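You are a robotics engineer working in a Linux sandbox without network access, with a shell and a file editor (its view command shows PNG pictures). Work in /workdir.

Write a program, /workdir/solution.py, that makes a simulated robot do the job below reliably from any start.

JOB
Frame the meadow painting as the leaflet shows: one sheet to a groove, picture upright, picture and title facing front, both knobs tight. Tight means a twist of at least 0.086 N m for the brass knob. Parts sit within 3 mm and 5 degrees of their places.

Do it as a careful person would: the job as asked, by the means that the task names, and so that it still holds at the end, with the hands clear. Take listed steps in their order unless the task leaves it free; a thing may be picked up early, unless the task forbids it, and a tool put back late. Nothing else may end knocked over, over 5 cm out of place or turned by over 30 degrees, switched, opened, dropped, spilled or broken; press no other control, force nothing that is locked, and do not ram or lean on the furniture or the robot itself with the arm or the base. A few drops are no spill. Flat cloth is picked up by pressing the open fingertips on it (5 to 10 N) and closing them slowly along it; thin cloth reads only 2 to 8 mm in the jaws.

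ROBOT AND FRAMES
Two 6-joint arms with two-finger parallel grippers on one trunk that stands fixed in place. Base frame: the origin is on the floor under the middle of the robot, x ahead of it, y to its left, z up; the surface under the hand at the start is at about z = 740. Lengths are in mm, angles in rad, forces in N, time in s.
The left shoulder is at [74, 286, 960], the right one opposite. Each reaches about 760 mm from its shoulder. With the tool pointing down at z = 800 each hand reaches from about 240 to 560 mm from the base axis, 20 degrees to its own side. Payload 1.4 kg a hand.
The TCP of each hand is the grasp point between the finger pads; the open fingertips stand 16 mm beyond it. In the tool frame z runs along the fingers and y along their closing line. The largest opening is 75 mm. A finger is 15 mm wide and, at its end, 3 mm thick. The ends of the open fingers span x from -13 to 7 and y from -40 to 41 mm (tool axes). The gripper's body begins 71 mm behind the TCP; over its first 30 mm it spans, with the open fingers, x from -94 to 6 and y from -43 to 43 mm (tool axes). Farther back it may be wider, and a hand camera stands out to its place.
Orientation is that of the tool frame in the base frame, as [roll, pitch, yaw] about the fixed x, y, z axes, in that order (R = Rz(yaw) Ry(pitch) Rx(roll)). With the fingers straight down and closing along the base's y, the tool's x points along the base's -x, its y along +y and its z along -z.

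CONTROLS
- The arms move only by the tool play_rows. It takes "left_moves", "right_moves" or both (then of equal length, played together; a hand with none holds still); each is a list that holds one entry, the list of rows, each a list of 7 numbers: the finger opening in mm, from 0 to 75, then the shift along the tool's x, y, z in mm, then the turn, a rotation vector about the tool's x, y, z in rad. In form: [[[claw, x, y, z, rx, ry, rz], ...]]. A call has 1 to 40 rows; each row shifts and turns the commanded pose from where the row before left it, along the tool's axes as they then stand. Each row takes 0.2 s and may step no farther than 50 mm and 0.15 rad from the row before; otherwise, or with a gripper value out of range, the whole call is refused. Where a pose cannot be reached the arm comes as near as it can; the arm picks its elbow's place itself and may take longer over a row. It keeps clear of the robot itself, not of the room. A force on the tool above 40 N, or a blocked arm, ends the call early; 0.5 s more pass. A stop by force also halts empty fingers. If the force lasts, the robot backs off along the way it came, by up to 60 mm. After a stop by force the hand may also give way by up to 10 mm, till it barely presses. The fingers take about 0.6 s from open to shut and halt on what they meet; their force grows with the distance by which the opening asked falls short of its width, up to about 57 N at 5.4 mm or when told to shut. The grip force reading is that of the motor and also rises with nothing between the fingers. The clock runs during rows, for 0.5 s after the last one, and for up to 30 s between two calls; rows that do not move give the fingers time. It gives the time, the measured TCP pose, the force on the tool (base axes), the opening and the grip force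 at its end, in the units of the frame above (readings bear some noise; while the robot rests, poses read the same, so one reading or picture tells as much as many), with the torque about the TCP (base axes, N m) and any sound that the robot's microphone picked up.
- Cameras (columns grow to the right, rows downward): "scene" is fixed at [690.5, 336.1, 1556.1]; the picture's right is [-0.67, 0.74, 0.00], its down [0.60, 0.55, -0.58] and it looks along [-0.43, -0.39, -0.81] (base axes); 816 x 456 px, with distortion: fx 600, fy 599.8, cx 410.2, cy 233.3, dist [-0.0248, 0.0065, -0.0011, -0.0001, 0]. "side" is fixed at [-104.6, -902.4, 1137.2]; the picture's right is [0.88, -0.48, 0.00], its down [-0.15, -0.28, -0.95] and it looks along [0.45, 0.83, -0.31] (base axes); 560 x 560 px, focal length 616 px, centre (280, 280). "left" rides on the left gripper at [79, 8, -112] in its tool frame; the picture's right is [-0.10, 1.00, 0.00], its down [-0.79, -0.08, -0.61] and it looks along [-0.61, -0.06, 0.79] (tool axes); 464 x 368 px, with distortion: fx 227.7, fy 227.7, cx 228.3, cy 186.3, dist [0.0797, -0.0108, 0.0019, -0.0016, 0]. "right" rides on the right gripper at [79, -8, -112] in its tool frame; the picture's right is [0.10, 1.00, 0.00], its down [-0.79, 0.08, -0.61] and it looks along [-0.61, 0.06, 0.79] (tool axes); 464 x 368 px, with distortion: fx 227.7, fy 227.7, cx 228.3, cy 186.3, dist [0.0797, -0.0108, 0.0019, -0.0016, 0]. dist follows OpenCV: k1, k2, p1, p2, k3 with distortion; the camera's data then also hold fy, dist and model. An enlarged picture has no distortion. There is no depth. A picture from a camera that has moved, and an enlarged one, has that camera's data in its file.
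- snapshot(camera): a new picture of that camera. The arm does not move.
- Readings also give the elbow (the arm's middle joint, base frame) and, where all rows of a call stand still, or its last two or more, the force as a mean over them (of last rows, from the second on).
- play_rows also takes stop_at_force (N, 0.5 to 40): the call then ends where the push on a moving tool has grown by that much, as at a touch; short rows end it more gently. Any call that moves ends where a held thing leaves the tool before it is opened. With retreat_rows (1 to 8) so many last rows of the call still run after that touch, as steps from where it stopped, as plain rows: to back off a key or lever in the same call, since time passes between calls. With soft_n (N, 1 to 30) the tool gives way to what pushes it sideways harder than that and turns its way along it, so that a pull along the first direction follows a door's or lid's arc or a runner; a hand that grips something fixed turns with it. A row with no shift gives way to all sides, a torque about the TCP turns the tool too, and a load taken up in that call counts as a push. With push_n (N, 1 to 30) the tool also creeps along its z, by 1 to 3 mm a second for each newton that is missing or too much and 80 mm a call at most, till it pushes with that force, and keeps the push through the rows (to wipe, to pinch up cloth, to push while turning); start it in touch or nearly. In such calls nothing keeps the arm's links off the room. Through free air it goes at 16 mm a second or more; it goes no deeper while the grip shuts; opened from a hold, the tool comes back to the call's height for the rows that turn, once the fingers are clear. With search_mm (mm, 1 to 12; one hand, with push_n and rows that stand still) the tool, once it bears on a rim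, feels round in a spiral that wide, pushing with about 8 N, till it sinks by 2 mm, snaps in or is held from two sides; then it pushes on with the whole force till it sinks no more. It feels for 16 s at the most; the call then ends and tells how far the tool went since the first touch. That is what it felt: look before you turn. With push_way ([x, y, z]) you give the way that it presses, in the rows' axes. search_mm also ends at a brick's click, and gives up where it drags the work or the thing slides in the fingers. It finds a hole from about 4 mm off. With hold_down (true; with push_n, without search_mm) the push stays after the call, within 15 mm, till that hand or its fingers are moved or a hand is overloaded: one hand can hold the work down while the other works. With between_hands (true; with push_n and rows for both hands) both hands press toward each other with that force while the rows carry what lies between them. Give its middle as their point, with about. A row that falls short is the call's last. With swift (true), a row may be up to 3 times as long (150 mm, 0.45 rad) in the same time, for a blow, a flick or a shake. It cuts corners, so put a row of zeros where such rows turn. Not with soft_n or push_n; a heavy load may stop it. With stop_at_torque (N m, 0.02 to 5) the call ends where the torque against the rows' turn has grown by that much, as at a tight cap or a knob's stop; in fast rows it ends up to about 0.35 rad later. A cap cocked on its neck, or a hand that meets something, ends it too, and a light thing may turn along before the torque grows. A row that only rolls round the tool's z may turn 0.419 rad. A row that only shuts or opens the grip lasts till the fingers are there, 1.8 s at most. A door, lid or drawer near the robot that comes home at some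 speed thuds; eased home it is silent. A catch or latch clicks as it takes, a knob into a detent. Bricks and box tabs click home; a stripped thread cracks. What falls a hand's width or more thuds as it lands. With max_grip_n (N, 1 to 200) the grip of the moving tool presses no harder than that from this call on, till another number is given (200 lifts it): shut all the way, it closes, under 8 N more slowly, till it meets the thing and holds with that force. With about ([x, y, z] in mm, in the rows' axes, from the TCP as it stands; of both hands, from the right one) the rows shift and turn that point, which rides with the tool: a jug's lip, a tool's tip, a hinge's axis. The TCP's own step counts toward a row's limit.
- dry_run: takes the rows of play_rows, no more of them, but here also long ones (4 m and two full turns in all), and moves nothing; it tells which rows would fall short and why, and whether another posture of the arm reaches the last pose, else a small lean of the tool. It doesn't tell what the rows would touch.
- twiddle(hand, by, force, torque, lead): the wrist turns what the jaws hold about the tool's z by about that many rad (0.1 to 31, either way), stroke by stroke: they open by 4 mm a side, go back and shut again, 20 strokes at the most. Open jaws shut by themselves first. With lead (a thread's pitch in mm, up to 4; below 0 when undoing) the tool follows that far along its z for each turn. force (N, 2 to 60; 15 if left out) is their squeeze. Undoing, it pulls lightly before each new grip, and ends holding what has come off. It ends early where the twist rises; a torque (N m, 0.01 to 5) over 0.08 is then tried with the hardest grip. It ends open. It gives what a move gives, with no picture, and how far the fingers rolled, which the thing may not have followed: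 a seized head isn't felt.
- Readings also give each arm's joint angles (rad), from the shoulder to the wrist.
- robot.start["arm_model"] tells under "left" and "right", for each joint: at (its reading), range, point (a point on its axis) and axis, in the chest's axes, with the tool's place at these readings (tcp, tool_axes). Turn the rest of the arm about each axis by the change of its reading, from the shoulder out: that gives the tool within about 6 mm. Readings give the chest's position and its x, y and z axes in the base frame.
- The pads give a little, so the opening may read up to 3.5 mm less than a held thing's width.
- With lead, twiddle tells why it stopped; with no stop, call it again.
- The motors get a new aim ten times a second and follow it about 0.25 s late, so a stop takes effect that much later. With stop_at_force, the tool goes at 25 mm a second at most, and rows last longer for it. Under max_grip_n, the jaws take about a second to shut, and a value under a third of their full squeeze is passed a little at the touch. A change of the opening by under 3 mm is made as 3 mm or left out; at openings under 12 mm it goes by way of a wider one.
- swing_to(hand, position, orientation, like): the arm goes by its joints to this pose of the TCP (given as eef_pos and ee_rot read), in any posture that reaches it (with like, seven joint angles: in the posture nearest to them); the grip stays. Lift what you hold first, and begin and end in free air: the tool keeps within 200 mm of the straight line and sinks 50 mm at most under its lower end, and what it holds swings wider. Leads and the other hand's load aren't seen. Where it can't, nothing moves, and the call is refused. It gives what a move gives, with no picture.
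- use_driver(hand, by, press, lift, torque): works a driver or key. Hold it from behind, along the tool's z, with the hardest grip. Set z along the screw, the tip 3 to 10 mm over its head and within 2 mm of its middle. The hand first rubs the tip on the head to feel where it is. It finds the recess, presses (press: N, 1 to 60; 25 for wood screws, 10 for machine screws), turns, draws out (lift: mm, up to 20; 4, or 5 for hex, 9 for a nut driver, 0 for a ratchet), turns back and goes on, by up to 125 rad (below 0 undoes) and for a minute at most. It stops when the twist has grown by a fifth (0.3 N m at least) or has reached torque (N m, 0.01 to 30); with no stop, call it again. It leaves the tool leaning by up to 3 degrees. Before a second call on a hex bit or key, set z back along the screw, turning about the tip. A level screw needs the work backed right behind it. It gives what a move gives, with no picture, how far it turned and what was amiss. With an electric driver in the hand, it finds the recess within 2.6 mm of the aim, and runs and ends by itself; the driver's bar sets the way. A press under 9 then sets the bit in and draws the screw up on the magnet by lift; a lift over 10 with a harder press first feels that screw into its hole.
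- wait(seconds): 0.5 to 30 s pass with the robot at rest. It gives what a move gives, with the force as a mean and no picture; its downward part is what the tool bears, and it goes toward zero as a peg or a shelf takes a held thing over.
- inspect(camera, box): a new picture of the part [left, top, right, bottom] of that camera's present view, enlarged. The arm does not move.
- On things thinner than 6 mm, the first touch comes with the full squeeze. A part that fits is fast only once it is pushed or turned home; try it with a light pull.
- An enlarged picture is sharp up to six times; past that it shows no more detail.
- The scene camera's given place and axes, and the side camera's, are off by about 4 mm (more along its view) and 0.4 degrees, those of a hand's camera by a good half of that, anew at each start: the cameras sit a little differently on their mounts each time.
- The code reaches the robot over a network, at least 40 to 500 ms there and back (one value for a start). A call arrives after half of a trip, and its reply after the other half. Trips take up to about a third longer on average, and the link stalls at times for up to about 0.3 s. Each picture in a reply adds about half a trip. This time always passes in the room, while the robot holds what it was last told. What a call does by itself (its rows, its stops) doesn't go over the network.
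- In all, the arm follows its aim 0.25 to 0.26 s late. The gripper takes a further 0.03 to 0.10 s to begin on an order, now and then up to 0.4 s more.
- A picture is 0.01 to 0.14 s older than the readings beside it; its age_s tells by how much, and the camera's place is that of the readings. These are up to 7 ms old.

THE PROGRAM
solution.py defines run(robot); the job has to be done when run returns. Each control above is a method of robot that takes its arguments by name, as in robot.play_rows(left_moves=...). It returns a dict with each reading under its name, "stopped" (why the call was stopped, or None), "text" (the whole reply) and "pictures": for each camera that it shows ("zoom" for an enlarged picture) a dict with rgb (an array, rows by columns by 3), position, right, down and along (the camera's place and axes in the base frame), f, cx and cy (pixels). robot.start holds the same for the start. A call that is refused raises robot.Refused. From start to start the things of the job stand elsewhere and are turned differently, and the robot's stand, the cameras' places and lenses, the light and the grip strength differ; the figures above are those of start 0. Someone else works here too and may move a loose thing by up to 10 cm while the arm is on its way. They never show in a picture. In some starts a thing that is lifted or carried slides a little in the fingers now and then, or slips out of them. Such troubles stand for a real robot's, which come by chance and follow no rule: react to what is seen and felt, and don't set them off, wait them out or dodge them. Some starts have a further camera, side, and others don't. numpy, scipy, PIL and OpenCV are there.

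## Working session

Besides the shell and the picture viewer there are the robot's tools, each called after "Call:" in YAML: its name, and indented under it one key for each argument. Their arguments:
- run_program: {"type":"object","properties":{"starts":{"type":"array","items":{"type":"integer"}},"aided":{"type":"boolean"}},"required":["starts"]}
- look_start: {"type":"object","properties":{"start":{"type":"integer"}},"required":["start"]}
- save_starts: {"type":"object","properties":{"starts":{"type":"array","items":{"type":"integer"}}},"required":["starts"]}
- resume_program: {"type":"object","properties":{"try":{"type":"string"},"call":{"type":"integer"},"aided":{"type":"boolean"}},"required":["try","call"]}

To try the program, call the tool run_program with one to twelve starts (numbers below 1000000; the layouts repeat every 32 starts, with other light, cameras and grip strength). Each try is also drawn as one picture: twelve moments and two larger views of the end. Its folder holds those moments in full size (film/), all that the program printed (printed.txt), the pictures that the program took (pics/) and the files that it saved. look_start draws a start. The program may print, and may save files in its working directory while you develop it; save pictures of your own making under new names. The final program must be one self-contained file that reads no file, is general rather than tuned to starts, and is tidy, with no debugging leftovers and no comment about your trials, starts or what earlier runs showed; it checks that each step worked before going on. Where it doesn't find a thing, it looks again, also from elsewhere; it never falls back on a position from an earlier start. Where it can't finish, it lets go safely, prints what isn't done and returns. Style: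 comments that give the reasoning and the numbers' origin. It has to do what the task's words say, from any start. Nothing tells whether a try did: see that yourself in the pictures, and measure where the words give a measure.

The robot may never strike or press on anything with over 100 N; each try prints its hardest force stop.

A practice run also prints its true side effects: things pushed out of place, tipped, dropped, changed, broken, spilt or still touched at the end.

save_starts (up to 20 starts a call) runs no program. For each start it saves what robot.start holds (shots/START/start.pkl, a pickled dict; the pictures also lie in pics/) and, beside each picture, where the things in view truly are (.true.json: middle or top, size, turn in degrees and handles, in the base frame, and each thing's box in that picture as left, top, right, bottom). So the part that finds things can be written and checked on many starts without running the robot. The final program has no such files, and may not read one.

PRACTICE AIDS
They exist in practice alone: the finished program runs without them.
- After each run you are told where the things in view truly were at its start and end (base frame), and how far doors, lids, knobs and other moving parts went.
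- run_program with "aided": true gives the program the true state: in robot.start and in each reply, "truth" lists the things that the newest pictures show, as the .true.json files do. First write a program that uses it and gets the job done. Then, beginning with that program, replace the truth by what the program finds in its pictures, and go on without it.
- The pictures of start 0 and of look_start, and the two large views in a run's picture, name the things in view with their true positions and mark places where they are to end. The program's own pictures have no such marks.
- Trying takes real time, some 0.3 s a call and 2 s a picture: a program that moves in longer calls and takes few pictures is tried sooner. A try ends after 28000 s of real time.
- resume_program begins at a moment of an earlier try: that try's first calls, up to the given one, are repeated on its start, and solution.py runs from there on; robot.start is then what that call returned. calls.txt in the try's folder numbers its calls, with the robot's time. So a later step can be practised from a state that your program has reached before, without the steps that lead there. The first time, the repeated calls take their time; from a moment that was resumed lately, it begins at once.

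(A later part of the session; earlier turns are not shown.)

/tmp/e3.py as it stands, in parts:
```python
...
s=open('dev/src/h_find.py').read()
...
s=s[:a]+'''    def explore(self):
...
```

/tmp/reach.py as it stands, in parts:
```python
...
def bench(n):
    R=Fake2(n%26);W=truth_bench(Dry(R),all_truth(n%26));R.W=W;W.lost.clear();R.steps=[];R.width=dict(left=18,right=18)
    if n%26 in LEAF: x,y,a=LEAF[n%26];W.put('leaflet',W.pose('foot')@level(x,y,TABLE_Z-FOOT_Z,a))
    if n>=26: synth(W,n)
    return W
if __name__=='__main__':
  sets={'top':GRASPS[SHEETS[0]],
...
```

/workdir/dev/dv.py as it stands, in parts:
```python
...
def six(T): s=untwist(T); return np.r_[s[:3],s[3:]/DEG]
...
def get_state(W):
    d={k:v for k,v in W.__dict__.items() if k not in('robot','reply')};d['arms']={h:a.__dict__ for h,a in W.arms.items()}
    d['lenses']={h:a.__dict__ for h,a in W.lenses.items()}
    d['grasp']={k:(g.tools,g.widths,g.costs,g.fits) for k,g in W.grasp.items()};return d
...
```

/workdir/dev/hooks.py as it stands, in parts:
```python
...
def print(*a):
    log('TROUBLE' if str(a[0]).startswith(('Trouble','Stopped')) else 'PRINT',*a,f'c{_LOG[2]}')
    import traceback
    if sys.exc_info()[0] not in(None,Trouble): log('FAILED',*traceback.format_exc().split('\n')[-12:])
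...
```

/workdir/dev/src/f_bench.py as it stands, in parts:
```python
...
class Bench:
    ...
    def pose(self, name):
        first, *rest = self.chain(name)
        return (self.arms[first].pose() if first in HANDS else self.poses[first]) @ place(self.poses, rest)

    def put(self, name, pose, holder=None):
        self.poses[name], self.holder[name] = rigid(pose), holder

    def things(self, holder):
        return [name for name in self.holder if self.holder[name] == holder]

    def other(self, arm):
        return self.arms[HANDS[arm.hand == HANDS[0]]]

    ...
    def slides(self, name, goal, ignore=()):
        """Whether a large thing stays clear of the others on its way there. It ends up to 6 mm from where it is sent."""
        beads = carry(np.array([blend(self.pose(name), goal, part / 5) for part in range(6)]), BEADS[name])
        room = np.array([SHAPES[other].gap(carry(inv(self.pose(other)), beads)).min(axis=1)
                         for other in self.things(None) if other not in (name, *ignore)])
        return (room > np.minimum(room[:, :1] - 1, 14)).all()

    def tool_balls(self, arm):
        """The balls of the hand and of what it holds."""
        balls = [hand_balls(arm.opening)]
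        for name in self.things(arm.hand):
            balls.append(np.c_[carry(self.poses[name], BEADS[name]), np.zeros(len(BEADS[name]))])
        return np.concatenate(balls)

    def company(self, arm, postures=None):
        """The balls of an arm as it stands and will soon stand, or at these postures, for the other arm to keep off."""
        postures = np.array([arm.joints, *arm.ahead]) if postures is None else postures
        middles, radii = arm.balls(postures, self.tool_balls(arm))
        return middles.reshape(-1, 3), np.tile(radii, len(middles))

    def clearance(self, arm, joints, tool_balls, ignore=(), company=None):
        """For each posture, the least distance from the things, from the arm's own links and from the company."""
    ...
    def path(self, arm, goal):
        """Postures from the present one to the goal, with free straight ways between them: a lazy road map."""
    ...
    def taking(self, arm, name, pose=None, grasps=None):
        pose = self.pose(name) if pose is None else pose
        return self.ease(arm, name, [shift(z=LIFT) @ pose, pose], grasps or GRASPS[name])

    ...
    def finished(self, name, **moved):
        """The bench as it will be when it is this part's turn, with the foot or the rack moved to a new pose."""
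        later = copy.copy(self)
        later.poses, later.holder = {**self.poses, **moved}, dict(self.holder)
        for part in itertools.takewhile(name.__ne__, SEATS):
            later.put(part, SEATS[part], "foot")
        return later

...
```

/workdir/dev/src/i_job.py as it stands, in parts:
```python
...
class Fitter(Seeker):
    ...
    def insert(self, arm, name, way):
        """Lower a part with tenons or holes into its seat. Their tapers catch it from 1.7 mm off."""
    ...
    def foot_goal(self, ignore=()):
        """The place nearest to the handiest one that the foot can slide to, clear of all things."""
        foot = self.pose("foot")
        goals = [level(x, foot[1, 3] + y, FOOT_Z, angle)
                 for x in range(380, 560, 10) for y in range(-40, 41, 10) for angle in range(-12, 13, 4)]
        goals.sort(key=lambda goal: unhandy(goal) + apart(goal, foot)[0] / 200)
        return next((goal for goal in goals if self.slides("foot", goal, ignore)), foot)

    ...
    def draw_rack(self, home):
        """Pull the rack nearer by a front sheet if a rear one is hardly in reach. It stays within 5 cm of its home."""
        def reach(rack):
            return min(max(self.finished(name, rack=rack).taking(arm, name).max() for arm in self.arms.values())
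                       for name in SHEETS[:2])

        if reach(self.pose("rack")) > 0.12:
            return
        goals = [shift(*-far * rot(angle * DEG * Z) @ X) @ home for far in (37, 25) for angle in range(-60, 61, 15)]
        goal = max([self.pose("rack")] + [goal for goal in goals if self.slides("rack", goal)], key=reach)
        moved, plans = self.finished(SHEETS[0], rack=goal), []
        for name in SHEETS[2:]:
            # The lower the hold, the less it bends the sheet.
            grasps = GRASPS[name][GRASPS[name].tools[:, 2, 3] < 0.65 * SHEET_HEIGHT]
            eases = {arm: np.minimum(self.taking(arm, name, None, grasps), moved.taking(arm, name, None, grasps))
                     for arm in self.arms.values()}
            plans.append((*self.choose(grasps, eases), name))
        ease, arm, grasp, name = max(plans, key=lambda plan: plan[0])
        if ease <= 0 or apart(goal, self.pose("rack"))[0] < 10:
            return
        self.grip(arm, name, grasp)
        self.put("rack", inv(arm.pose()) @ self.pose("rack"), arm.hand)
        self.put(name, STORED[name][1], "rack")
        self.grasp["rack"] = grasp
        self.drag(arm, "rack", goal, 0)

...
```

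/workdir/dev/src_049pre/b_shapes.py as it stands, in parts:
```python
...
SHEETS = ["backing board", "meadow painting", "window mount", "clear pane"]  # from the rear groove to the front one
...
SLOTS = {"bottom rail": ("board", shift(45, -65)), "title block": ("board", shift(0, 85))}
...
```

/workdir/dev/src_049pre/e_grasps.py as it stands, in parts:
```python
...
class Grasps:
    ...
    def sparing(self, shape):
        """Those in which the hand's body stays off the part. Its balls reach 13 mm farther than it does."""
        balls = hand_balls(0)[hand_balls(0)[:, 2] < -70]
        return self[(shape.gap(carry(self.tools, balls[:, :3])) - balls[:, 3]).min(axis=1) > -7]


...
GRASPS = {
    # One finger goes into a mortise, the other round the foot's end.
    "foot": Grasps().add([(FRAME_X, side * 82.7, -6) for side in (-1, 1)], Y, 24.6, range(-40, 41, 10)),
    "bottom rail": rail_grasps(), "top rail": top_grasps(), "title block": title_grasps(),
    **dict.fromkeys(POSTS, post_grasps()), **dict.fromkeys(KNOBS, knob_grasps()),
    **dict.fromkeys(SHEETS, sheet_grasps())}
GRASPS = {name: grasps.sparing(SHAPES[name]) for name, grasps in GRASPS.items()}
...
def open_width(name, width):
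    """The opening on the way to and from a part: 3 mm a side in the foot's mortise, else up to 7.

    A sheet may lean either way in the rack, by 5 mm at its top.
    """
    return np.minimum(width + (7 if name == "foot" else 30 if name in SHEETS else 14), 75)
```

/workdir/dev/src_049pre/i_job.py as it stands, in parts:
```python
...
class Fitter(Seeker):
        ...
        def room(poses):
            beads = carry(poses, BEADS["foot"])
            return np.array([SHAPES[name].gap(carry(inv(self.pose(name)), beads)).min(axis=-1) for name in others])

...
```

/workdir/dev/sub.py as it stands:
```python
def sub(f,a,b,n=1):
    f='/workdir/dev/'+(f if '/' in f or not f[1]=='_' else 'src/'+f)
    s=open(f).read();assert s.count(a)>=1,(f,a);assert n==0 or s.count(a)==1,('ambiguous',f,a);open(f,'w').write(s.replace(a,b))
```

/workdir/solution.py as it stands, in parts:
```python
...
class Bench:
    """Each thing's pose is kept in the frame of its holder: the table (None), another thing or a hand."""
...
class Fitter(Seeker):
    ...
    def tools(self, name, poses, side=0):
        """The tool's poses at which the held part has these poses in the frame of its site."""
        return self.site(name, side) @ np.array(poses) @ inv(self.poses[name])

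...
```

```bash
cd /workdir && . dev/env && cat dev/mk.sh; cat > /tmp/r32.py <<'E'
exec(open('/tmp/reach.py').read().split("if __name__")[0])
for n in range(26):
    W=bench(n);f=W.pose('foot')[:2,3].round();W.put('foot',W.foot_goal(SLOTS));home=W.pose('rack')
    if home[0,3]>465:
      print(n,f,six(home).round()[[0,1,5]],[round(float(max(W.finished(name).taking(a,name).max() for a in W.arms.values())),2) for name in SHEETS[:2]],[round(float(max(W.finished(name).taking(a,name,None,GRASPS[name][GRASPS[name].costs>=3]).max() for a in W.arms.values())),2) for name in SHEETS[:2]])
E
python /tmp/r32.py; tr -d '\0' < /tmp/far0.txt | uniq | cut -c1-300 | grep -v '^ *$'
```

```text
#!/bin/bash
# mk.sh [runX|-] [RUN:START:CALL ...]   (several states may be embedded; the matching one is used)
cd /workdir; r=$1; shift; [ "$r" = "-" ] && r=
cat dev/src/[a-z]_*.py dev/dv.py dev/hooks.py ${r:+dev/$r.py} > solution.py
[ -n "$1" ] && python -c "
import base64,zlib,sys,glob
def f(a):
    r,s,c=a.split(':');return base64.b64encode(zlib.compress(open(sorted(glob.glob(f'runs/*{r}*start{s}/state_{c}.pkl')+glob.glob(f'runs/*{r}*start{s}_*/state_{c}.pkl'))[-1],'rb').read()))
print('STATE='+repr([f(a) for a in sys.argv[1:]]))" "$@" >> solution.py
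python -m py_compile solution.py
2 [ 491. -113.] [490. 177.  12.] [1.0, 1.0] [1.0, 1.0]
3 [512. -26.] [471. 248.   2.] [1.0, 1.0] [1.0, 1.0]
5 [504.  16.] [467. 279.  -3.] [1.0, 1.0] [1.0, 1.0]
16 [ 545. -140.] [515. 134.  11.] [0.76, 1.0] [-1.46, 1.0]
21 [476.  12.] [489. 291. -25.] [1.0, 1.0] [1.0, 1.0]
24 [552.  10.] [495. 294.   9.] [1.0, 1.0] [1.0, 1.0]
1005 OK[] 46s c377 foot435  drag:l:foot hand:l:u2 hand:r:bottom drag:l:rack hand:l:backing hand:r:backing hand:l:meadow hand:r:meadow hand:l:window hand:l:clear set_:l:title
1034 OK[] 52s c358 foot455  hand:r:u2 hand:r:bottom hand:r:backing hand:l:backing hand:l:meadow hand:r:meadow hand:l:window set_:l:title
```

```bash
cd /workdir && . dev/env && pgrep -af logic.py; tr -d '\0' < /tmp/far0.txt | uniq | cut -c1-300 | grep -v '^ *$'; cat > dev/low.py <<'E'
_taking=Bench.taking
def _low(s,arm,name,pose=None,grasps=None):
    e=_taking(s,arm,name,pose,grasps)
    if grasps is None and name in SHEETS[:2] and s.holder[name]=='rack' and s.pose('rack')[1,3]<260:
        g=GRASPS[name];z=g.tools[:,2,3];keep=(g.costs>=3)&((z<95) if name==SHEETS[1] else True)
        if e[keep].max()>0.2: e=np.where(keep,e,-1)
    return e
Bench.taking=_low
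E
dev/mk.sh low && sed -i 's/if reach(self.pose("rack")) > 0.12:/if reach(self.pose("rack")) > 0.9:/' solution.py && grep -n 'reach(self' solution.py; PRE="exec(open('dev/low.py').read()) if '_low' not in globals() else 0" timeout 300 python dev/logic.py 2 3 16 24
```

```text
1005 OK[] 46s c377 foot435  drag:l:foot hand:l:u2 hand:r:bottom drag:l:rack hand:l:backing hand:r:backing hand:l:meadow hand:r:meadow hand:l:window hand:l:clear set_:l:title
1034 OK[] 52s c358 foot455  hand:r:u2 hand:r:bottom hand:r:backing hand:l:backing hand:l:meadow hand:r:meadow hand:l:window set_:l:title
2573:        if reach(self.pose("rack")) > 0.9:
2 OK[] 58s c334 foot425  drag:r:foot set_:r:bottom hand:l:backing hand:r:backing hand:l:meadow set_:l:title
3 OK[] 37s c343 foot425  drag:l:foot hand:r:u2 hand:r:backing hand:l:meadow hand:l:window hand:l:clear set_:r:title
16 OK[] 22s c320 foot425  drag:r:foot hand:r:u2 hand:l:backing hand:r:backing hand:l:meadow
24 OK[] 40s c342 foot455  set_:r:bottom drag:l:foot hand:r:u2 hand:l:backing hand:l:meadow hand:l:window hand:l:clear
```

```bash
cd /workdir && . dev/env && ps -o pid,etime,time,stat,cmd -p 18784; tr -d '\0' < /tmp/far0.txt | tail -5 | cut -c1-300; kill -INT 18784; sleep 2; tr -d '\0' < /tmp/far0.txt | tail -30 | cut -c1-200
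```

```text
  PID     ELAPSED     TIME STAT CMD
Trouble: no free way for the right hand.
Trouble: no free way for the right hand.
Trouble: no free way for the right hand.
1013 FAIL 10 tries at one step have failed 366s c129 foot425 foot[548 -127 7] board[537 -383 -2] rack[532 166 1] bottom[403 -228 -168] title[389 -114 166] set_:r:bottom set_:r:title drag:r:foot hand:r:u2 drag:l:rack
1034 OK[] 52s c358 foot455  hand:r:u2 hand:r:bottom hand:r:backing hand:l:backing hand:l:meadow hand:r:meadow hand:l:window set_:l:title
1005 OK[] 46s c377 foot435  drag:l:foot hand:l:u2 hand:r:bottom drag:l:rack hand:l:backing hand:r:backing hand:l:meadow hand:r:meadow hand:l:window hand:l:clear set_:l:title
Trouble: no free way for the right hand.
Trouble: no free way for the right hand.
Trouble: no free way for the right hand.
Trouble: no free way for the right hand.
Trouble: no free way for the right hand.
Trouble: no free way for the right hand.
Trouble: no free way for the right hand.
Trouble: no free way for the right hand.
Trouble: no free way for the right hand.
Trouble: no free way for the right hand.
1013 FAIL 10 tries at one step have failed 366s c129 foot425 foot[548 -127 7] board[537 -383 -2] rack[532 166 1] bottom[403 -228 -168] title[389 -114 166] set_:r:bottom set_:r:title drag:r:foot hand:r
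1034 OK[] 52s c358 foot455  hand:r:u2 hand:r:bottom hand:r:backing hand:l:backing hand:l:meadow hand:r:meadow hand:l:window set_:l:title
```

```bash
cd /workdir && . dev/env && cat > /tmp/np.py <<'E'
_p=Bench.path
def _path(s,arm,goal):
    t=time.time();r=_p(s,arm,goal)
    if r is None:
        print('nopath',arm.hand,'from',vec(six(arm.pose()).round()),arm.joints.round(2),'to',vec(six(arm.pose(goal)).round()),goal.round(2),arm.room(goal[None]),s.clearance(arm,np.array([arm.joints,goal]),s.tool_balls(arm),company=s.company(s.other(arm))),s.things(arm.hand),arm.opening,s.robot.steps[-2:],time.time()-t)
        pickle.dump((get_state(s),goal),open('/tmp/np.pkl','wb'))
        s.nn=getattr(s,'nn',0)+1
        if s.nn>1: sys.exit()
    return r
Bench.path=_path
E
PRE="exec(open('/tmp/np.py').read())" timeout 300 python dev/logic.py 1013
```

```text
nopath left from [446.0 162.0 867.0 126.0 128.0 0] [ 0.44  0.67  1.38  1.09  1.57 -1.12] to [233.0 400 1016.0 0 179.0 0] [-0.43 -0.11  1.79  1.46  1.57 -0.43] [0.07] [ 4.4 39.7] [] 16 ['drag:l:rack', 'take:r:backing'] 18.566209316253662
nopath right from [411.0 -108.0 814.0 -100 79.0 -15.0] [ 0.57  0.39  2.61 -0.8   1.49 -1.19] to [549.0 100 905.0 -85.0 83.0 59.0] [ 0.48  1.06  0.92  0.26  0.57 -0.59] [0.38] [ 13.2  -16.48] [] 32 ['drag:l:rack', 'take:r:backing'] 0.006200313568115234
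```

```bash
cd /workdir && . dev/env && python - <<'E'
import sys;sys.path.insert(0,'dev')
from sub import sub
sub('e_grasps.py','''30 if name in SHEETS else 14''','''30 if name in (*SHEETS, "rack") else 14''')
E
(PRE="exec(open('/tmp/np.py').read())" timeout 300 python dev/logic.py 1014 1021 > /tmp/a.txt &) ; PRE="exec(open('/tmp/np.py').read())" timeout 300 python dev/logic.py 1013 1029; sleep 10; cat /tmp/a.txt
```

```text
1013 OK[] 62s c344 foot425  set_:r:bottom set_:r:title drag:r:foot hand:r:u2 drag:l:rack hand:l:meadow hand:l:window
1029 FAIL Traceback (most recent call last):
  File "/workdir/dev/logic.py", line 43, in <module>
    for a in W.arms.values(): W.park(a)
                              ~~~~~~^^^
  File "/workdir/dev/src/g_worker.py", line 133, in park
    return np.abs(home - arm.joints).max() < 0.05 or self.go(arm, home)
                                                     ~~~~~~~^^^^^^^^^^^
  File "/workdir/dev/src/g_worker.py", line 123, in go
    route = self.path(arm, posture)
  File "<string>", line 3, in _path
  File "<string>", line 3, in _path
  File "<string>", line 3, in _path
  [Previous line repeated 994 more times]
RecursionError: maximum recursion depth exceeded
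 0s c0 foot550 foot[550 40 0] board[531 -229 -12] rack[546 307 12] bottom[632 -413 108] title[650 37 -19] 
nopath left from [536.0 398.0 898.0 -119.0 -125.0 -10] [-0.05  0.92  0.87  1.35  1.75 -1.57] to [287.0 65.0 1126.0 102.0 56.0 -40] [ 0.41 -0.3   1.84  0.86  0.52 -1.3 ] [0.34] [10.01 -1.01] ['meadow painting'] 1 ['take:l:meadow', 'hand:l:meadow'] 0.016769886016845703
nopath right from [253.0 -49.0 1134.0 -65.0 44.0 45.0] [ 0.51 -0.64  2.73 -0.92  0.68 -0.19] to [368.0 -98.0 1116.0 10 97.0 102.0] [ 0.15 -0.18  2.55 -1.04  0.73  1.41] [0.49] [12.06 95.37] ['meadow painting'] 1 ['hand:l:meadow', 'hand:r:meadow'] 35.26631426811218
```

```bash
cd /workdir && dev/mk.sh low && sed -i 's/if reach(self.pose("rack")) > 0.12:/if reach(self.pose("rack")) > 0.9:/' solution.py && grep -c 'reach(self' solution.py; pkill -f logic.py
```

```text
1
```

Call:
run_program:
  starts: [24,16,3,25]
  aided: true

```text
start 24: the program ran to its end; ended at 2157 s after 1025 calls; force stops 0; side effects: none; picture: runs/050_start24/film.png
truly, at the start (base frame, mm): frame foot middle [552.0, 10.0, 751.0], turned -78.0 degrees; frame upright middle [585.0, -198.0, 845.0], turned -97.0 degrees; frame upright middle [576.0, -268.0, 845.0], turned -97.0 degrees; bottom rail middle [387.0, -97.0, 755.0], turned 16.0 degrees; top rail middle [449.0, -315.0, 771.0], turned -97.0 degrees; title block middle [384.0, 0.0, 752.0], turned -90.0 degrees; clear pane middle [436.0, 355.0, 823.0], turned -81.0 degrees; window mount middle [455.0, 216.0, 823.0], turned -81.0 degrees; meadow painting middle [537.0, 372.0, 823.0], turned -81.0 degrees; backing board middle [559.0, 233.0, 823.0], turned -81.0 degrees; brass knob middle [464.0, -166.0, 772.0], turned -97.0 degrees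; brass knob middle [458.0, -210.0, 772.0], turned -97.0 degrees; frame parts board middle [512.0, -278.0, 750.0], turned -97.0 degrees; sheet rack middle [495.0, 294.0, 755.0], turned -81.0 degrees
truly, at the end (base frame, mm): frame foot middle [460.0, 12.0, 751.0], turned -87.0 degrees; frame upright middle [478.0, -48.0, 847.0], turned -87.0 degrees; frame upright middle [471.0, 73.0, 847.0], turned 92.0 degrees; bottom rail middle [474.0, 13.0, 767.0], turned -87.0 degrees; top rail middle [474.0, 13.0, 929.0], turned -86.0 degrees; title block middle [431.0, 10.0, 766.0], turned -87.0 degrees; clear pane middle [465.0, 12.0, 850.0], turned -87.0 degrees; window mount middle [471.0, 12.0, 850.0], turned -87.0 degrees; meadow painting middle [477.0, 13.0, 850.0], turned -86.0 degrees; backing board middle [484.0, 13.0, 850.0], turned -87.0 degrees; brass knob middle [478.0, -50.0, 950.0], turned -178.0 degrees; brass knob middle [470.0, 76.0, 950.0], turned -171.0 degrees; sheet rack middle [494.0, 293.0, 755.0], turned -80.0 degrees; frame parts board middle [512.0, -278.0, 750.0], turned -97.0 degrees

start 16: the program ran to its end; ended at 4452 s after 1568 calls; force stops 0; side effects: none; picture: runs/050_start16/film.png
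truly, at the start (base frame, mm): frame foot middle [545.0, -140.0, 751.0], turned -90.0 degrees; frame upright middle [562.0, -340.0, 845.0], turned -84.0 degrees; frame upright middle [569.0, -410.0, 845.0], turned -84.0 degrees; bottom rail middle [367.0, -324.0, 755.0], turned 75.0 degrees; top rail middle [456.0, -485.0, 771.0], turned -84.0 degrees; title block middle [528.0, -265.0, 752.0], turned -6.0 degrees; clear pane middle [453.0, 193.0, 823.0], turned -79.0 degrees; window mount middle [477.0, 55.0, 823.0], turned -79.0 degrees; meadow painting middle [554.0, 213.0, 823.0], turned -79.0 degrees; backing board middle [581.0, 76.0, 823.0], turned -79.0 degrees; brass knob middle [437.0, -336.0, 772.0], turned -84.0 degrees; brass knob middle [441.0, -380.0, 772.0], turned -84.0 degrees; sheet rack middle [515.0, 134.0, 755.0], turned -79.0 degrees; frame parts board middle [509.0, -434.0, 750.0], turned -84.0 degrees
truly, at the end (base frame, mm): frame foot middle [427.0, -133.0, 751.0], turned -96.0 degrees; frame upright middle [436.0, -195.0, 846.0], turned -96.0 degrees; frame upright middle [448.0, -73.0, 846.0], turned 85.0 degrees; bottom rail middle [442.0, -134.0, 767.0], turned 84.0 degrees; top rail middle [441.0, -135.0, 929.0], turned -95.0 degrees; title block middle [528.0, -265.0, 752.0], turned -6.0 degrees; clear pane middle [432.0, -132.0, 850.0], turned -95.0 degrees; window mount middle [439.0, -133.0, 850.0], turned -95.0 degrees; meadow painting middle [445.0, -134.0, 850.0], turned -95.0 degrees; backing board middle [451.0, -134.0, 850.0], turned -95.0 degrees; brass knob middle [435.0, -198.0, 950.0], turned -71.0 degrees; brass knob middle [441.0, -380.0, 772.0], turned -84.0 degrees; frame parts board middle [509.0, -434.0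, 750.0], turned -84.0 degrees

start 3: the program ran to its end; ended at 1921 s after 917 calls; force stops 0; side effects: none; picture: runs/050_start3/film.png
truly, at the start (base frame, mm): frame foot middle [512.0, -26.0, 751.0], turned -82.0 degrees; frame upright middle [534.0, -208.0, 845.0], turned -93.0 degrees; frame upright middle [530.0, -278.0, 845.0], turned -93.0 degrees; bottom rail middle [584.0, -392.0, 760.0], turned -55.0 degrees; top rail middle [407.0, -335.0, 771.0], turned -93.0 degrees; title block middle [305.0, -262.0, 752.0], turned 10.0 degrees; clear pane middle [419.0, 316.0, 823.0], turned -88.0 degrees; window mount middle [421.0, 176.0, 823.0], turned -88.0 degrees; meadow painting middle [522.0, 320.0, 823.0], turned -88.0 degrees; backing board middle [527.0, 180.0, 823.0], turned -88.0 degrees; brass knob middle [411.0, -185.0, 772.0], turned -93.0 degrees; brass knob middle [409.0, -230.0, 772.0], turned -93.0 degrees; sheet rack middle [471.0, 248.0, 755.0], turned -88.0 degrees; frame parts board middle [468.0, -293.0, 750.0], turned -93.0 degrees
truly, at the end (base frame, mm): frame foot middle [432.0, -20.0, 751.0], turned -89.0 degrees; frame upright middle [447.0, -80.0, 847.0], turned -90.0 degrees; frame upright middle [445.0, 41.0, 847.0], turned 90.0 degrees; bottom rail middle [446.0, -20.0, 767.0], turned 91.0 degrees; top rail middle [446.0, -20.0, 929.0], turned 92.0 degrees; title block middle [402.0, -20.0, 766.0], turned -89.0 degrees; clear pane middle [437.0, -20.0, 850.0], turned -89.0 degrees; window mount middle [443.0, -20.0, 850.0], turned -89.0 degrees; meadow painting middle [449.0, -20.0, 850.0], turned -89.0 degrees; backing board middle [455.0, -20.0, 850.0], turned -89.0 degrees; brass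 knob middle [448.0, -83.0, 950.0], turned -99.0 degrees; brass knob middle [445.0, 44.0, 950.0], turned -180.0 degrees; frame parts board middle [468.0, -293.0, 750.0], turned -93.0 degrees; sheet rack middle [468.0, 248.0, 755.0], turned -87.0 degrees

start 25: the program ran to its end; ended at 1985 s after 1029 calls; force stops 0; side effects: none; picture: runs/050_start25/film.png
truly, at the start (base frame, mm): frame foot middle [388.0, -104.0, 751.0], turned -83.0 degrees; frame upright middle [443.0, -275.0, 845.0], turned -92.0 degrees; frame upright middle [440.0, -345.0, 845.0], turned -92.0 degrees; bottom rail middle [235.0, -328.0, 755.0], turned -51.0 degrees; top rail middle [317.0, -403.0, 771.0], turned -92.0 degrees; title block middle [293.0, -164.0, 752.0], turned -97.0 degrees; clear pane middle [323.0, 258.0, 823.0], turned -89.0 degrees; window mount middle [320.0, 118.0, 823.0], turned -89.0 degrees; meadow painting middle [425.0, 259.0, 823.0], turned -89.0 degrees; backing board middle [426.0, 119.0, 823.0], turned -89.0 degrees; brass knob middle [319.0, -253.0, 772.0], turned -92.0 degrees; brass knob middle [317.0, -298.0, 772.0], turned -92.0 degrees; sheet rack middle [372.0, 189.0, 755.0], turned -89.0 degrees; frame parts board middle [377.0, -360.0, 750.0], turned -92.0 degrees; frame leaflet middle [631.0, -100.0, 873.0], turned -97.0 degrees
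truly, at the end (base frame, mm): frame foot middle [427.0, -64.0, 751.0], turned -92.0 degrees; frame upright middle [440.0, -125.0, 846.0], turned -92.0 degrees; frame upright middle [443.0, -3.0, 847.0], turned 87.0 degrees; bottom rail middle [441.0, -64.0, 767.0], turned 88.0 degrees; top rail middle [441.0, -64.0, 929.0], turned 89.0 degrees; title block middle [397.0, -62.0, 766.0], turned -92.0 degrees; clear pane middle [432.0, -64.0, 850.0], turned -92.0 degrees; window mount middle [438.0, -64.0, 850.0], turned -92.0 degrees; meadow painting middle [445.0, -65.0, 850.0], turned -92.0 degrees; backing board middle [451.0, -65.0, 850.0], turned -92.0 degrees; brass knob middle [439.0, -128.0, 950.0], turned -141.0 degrees; brass knob middle [443.0, 0.0, 950.0], turned 19.0 degrees; frame parts board middle [377.0, -360.0, 750.0], turned -92.0 degrees; sheet rack middle [371.0, 189.0, 755.0], turned -89.0 degrees
```

```bash
cd /workdir; for s in 24 16 3 25; do echo == $s; grep -E 'DROP|FAILED|MOVED|STOP|TROUBLE|PRINT|^drag|END' runs/050_start$s/trace.txt | cut -c1-170; done
```

```text
== 24
drag left foot  10 c154
  MOVED frame foot [467.0 15.0 751.0] -89.00 0 c155
TROUBLE Trouble: the right hand cannot reach there. c785
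  MOVED frame foot [460 12.0 751.0] -86.00 0 c788
PRINT The painting is framed. c1025
END c1025 cpu249
== 16
drag right foot  10 c128
  MOVED frame foot [429.0 -136.0 751.0] -91.00 0 c129
drag left rack  0 c262
  MOVED sheet rack [501.0 143.0 755.0] -79.00 0 c263
TROUBLE Trouble: the first knob does not run down. c773
TROUBLE Trouble: the first knob does not run down. c982
TROUBLE Trouble: the first knob does not run down. c1193
  MOVED frame foot [428.0 -133.0 751.0] -95.00 0 c1356
TROUBLE Trouble: the first knob does not run down. c1400
  STOP stopped in row 12 (right hand): the held thing left the tool; the commanded pose is now the measured one
TROUBLE Trouble: the right hand was stopped: stopped in row 12 (right hand): the held thing left the tool; the commanded pose is now the measured one. c1565
TROUBLE Stopped: 5 tries at one step have failed. c1565
PRINT Not done: first knob, second knob, title block. c1568
END c1568 cpu241
== 3
drag left foot  10 c129
  MOVED frame foot [432.0 -20 751.0] -88.00 0 c130
PRINT The painting is framed. c917
END c917 cpu290
== 25
drag left foot  10 c128
  MOVED frame foot [427.0 -63.0 751.0] -91.00 0 c129
TROUBLE Trouble: there is no way to fit the title block. c975
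PRINT The painting is framed. c1029
END c1029 cpu317
```

```bash
cd /workdir && for d in runs/050_start* runs/04[89]_start*; do echo $d $(ls -lt --time-style=+%H:%M $d $d/pics 2>/dev/null | awk '{print $6}' | grep : | sort | sed -n '1p;$p' | xargs); done; awk '/^grip .* first knob/{f=1} f' runs/050_start16/trace.txt | grep -E '^grip|^screw|^insert|gap|sits|above|tq|TROUBLE|wiggle| at ' | cut -c1-110 | head -75; cat dev/src/[a-z]_*.py > solution.py; awk 'length>120{print FILENAME": "FNR}' solution.py; python -m py_compile solution.py
```

```text
runs/050_start16 00:00 07:23
runs/050_start24 00:00 06:25
runs/050_start25 00:00 06:22
runs/050_start3 00:00 06:22
runs/048_start20 00:00 02:41
runs/048_start21 00:00 02:40
runs/048_start22 00:00 02:40
runs/048_start23 00:00 02:33
runs/048_start24 00:00 02:12
runs/048_start25 00:00 03:00
grip right first knob tool[0 0 19 122 -122 11] c536
    at k1 [3.3 -1.0 23.4 1.8 0.2 40] err[0.9 -0.8 1.2] tilt2/1 c551
insert right first knob  c551
    at k1 [-0.5 0.8 10.3 0.2 0.5 40.1] err[0 -0.8 1.1] tilt1/1 c558
  above 5.18
  above 5.18
  above 5.18
    sits k1 [-0.4 0.1 4.6 0 0.1 -0.1] err[-0.1 0.5 0.4] tilt0/0 c565
screw first knob c565
    gap 4.90 err[-0.2 -0.2 0.7] tilt0/0
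    gap 4.81 err[0.2 -0.2 0.6] tilt0/0
    tq 14.50 0.07
    tq 14.30 0.06
    tq 14.70 0.04
    tq 15.50 0.04
    gap 4.76 err[-0.7 -2.2 1.6] tilt0/0
    tq 14.90 0.07
    tq 14.80 0.07
    tq 14.30 0.06
    tq 15.20 0.06
    gap 3.79 err[-0.6 -2.3 1.6] tilt0/0
    tq 13.10 0.05
    tq 13.80 0.04
    tq 14.00 0.04
    tq 14.30 0.06
    gap 2.73 err[-0.7 -2.4 1.5] tilt0/0
    tq 15.50 0.06
    tq 13.70 0.07
    tq 11.10 0.09
    tq 14.10 0.09
    gap 2.07 err[-0.9 -2.5 1.9] tilt0/0
    tq 10.80 0.06
    tq 14.60 0.09
    tq 13.10 0.09
    tq 14.40 0.12
    gap 1.90 err[-0.7 -2.5 1.7] tilt0/0
    tq 12.10 0.12
    tq 14.20 0.10
    tq 13.70 0.10
    tq 11.20 0.08
    gap 1.59 err[-0.3 -2.2 1.4] tilt1/0
    tq 11.40 0.08
    tq 13.20 0.10
    tq 14.00 0.06
    tq 14.60 0.09
    gap 1.54 err[0.1 -2.2 1.3] tilt1/0
    tq 14.70 0.10
    tq 14.50 0.11
    tq 14.10 0.09
    tq 14.30 0.13
    gap 1.68 err[0 -2.2 1.5] tilt1/0
    tq 14.00 0.09
    tq 13.30 0.12
    tq 14.20 0.10
    tq 14.30 0.09
    gap 1.53 err[-0.3 -2.2 1.3] tilt1/0
    tq 13.70 0.09
    tq 14.10 0.04
    tq 12.10 0.06
    tq 14.00 0.08
    gap 1.48 err[-0.2 -2.2 1.3] tilt1/0
    tq 14.10 0.03
    tq 11.50 0.09
    tq 14.00 0.12
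    tq 14.20 0.11
    gap 1.52 err[-0.5 -2.2 1.3] tilt1/0
TROUBLE Trouble: the first knob does not run down. c773
screw first knob c775
    gap 1.93 err[-0.7 -2.1 1.7] tilt1/0
    gap 1.51 err[-0.3 -2.1 1.3] tilt1/0
    tq 13.00 0.06
    tq 14.70 0.09
    tq 14.00 0.08
    tq 14.00 0.13
    gap 1.39 err[-0.3 -2.1 1.2] tilt1/0
solution.py: 1248
```

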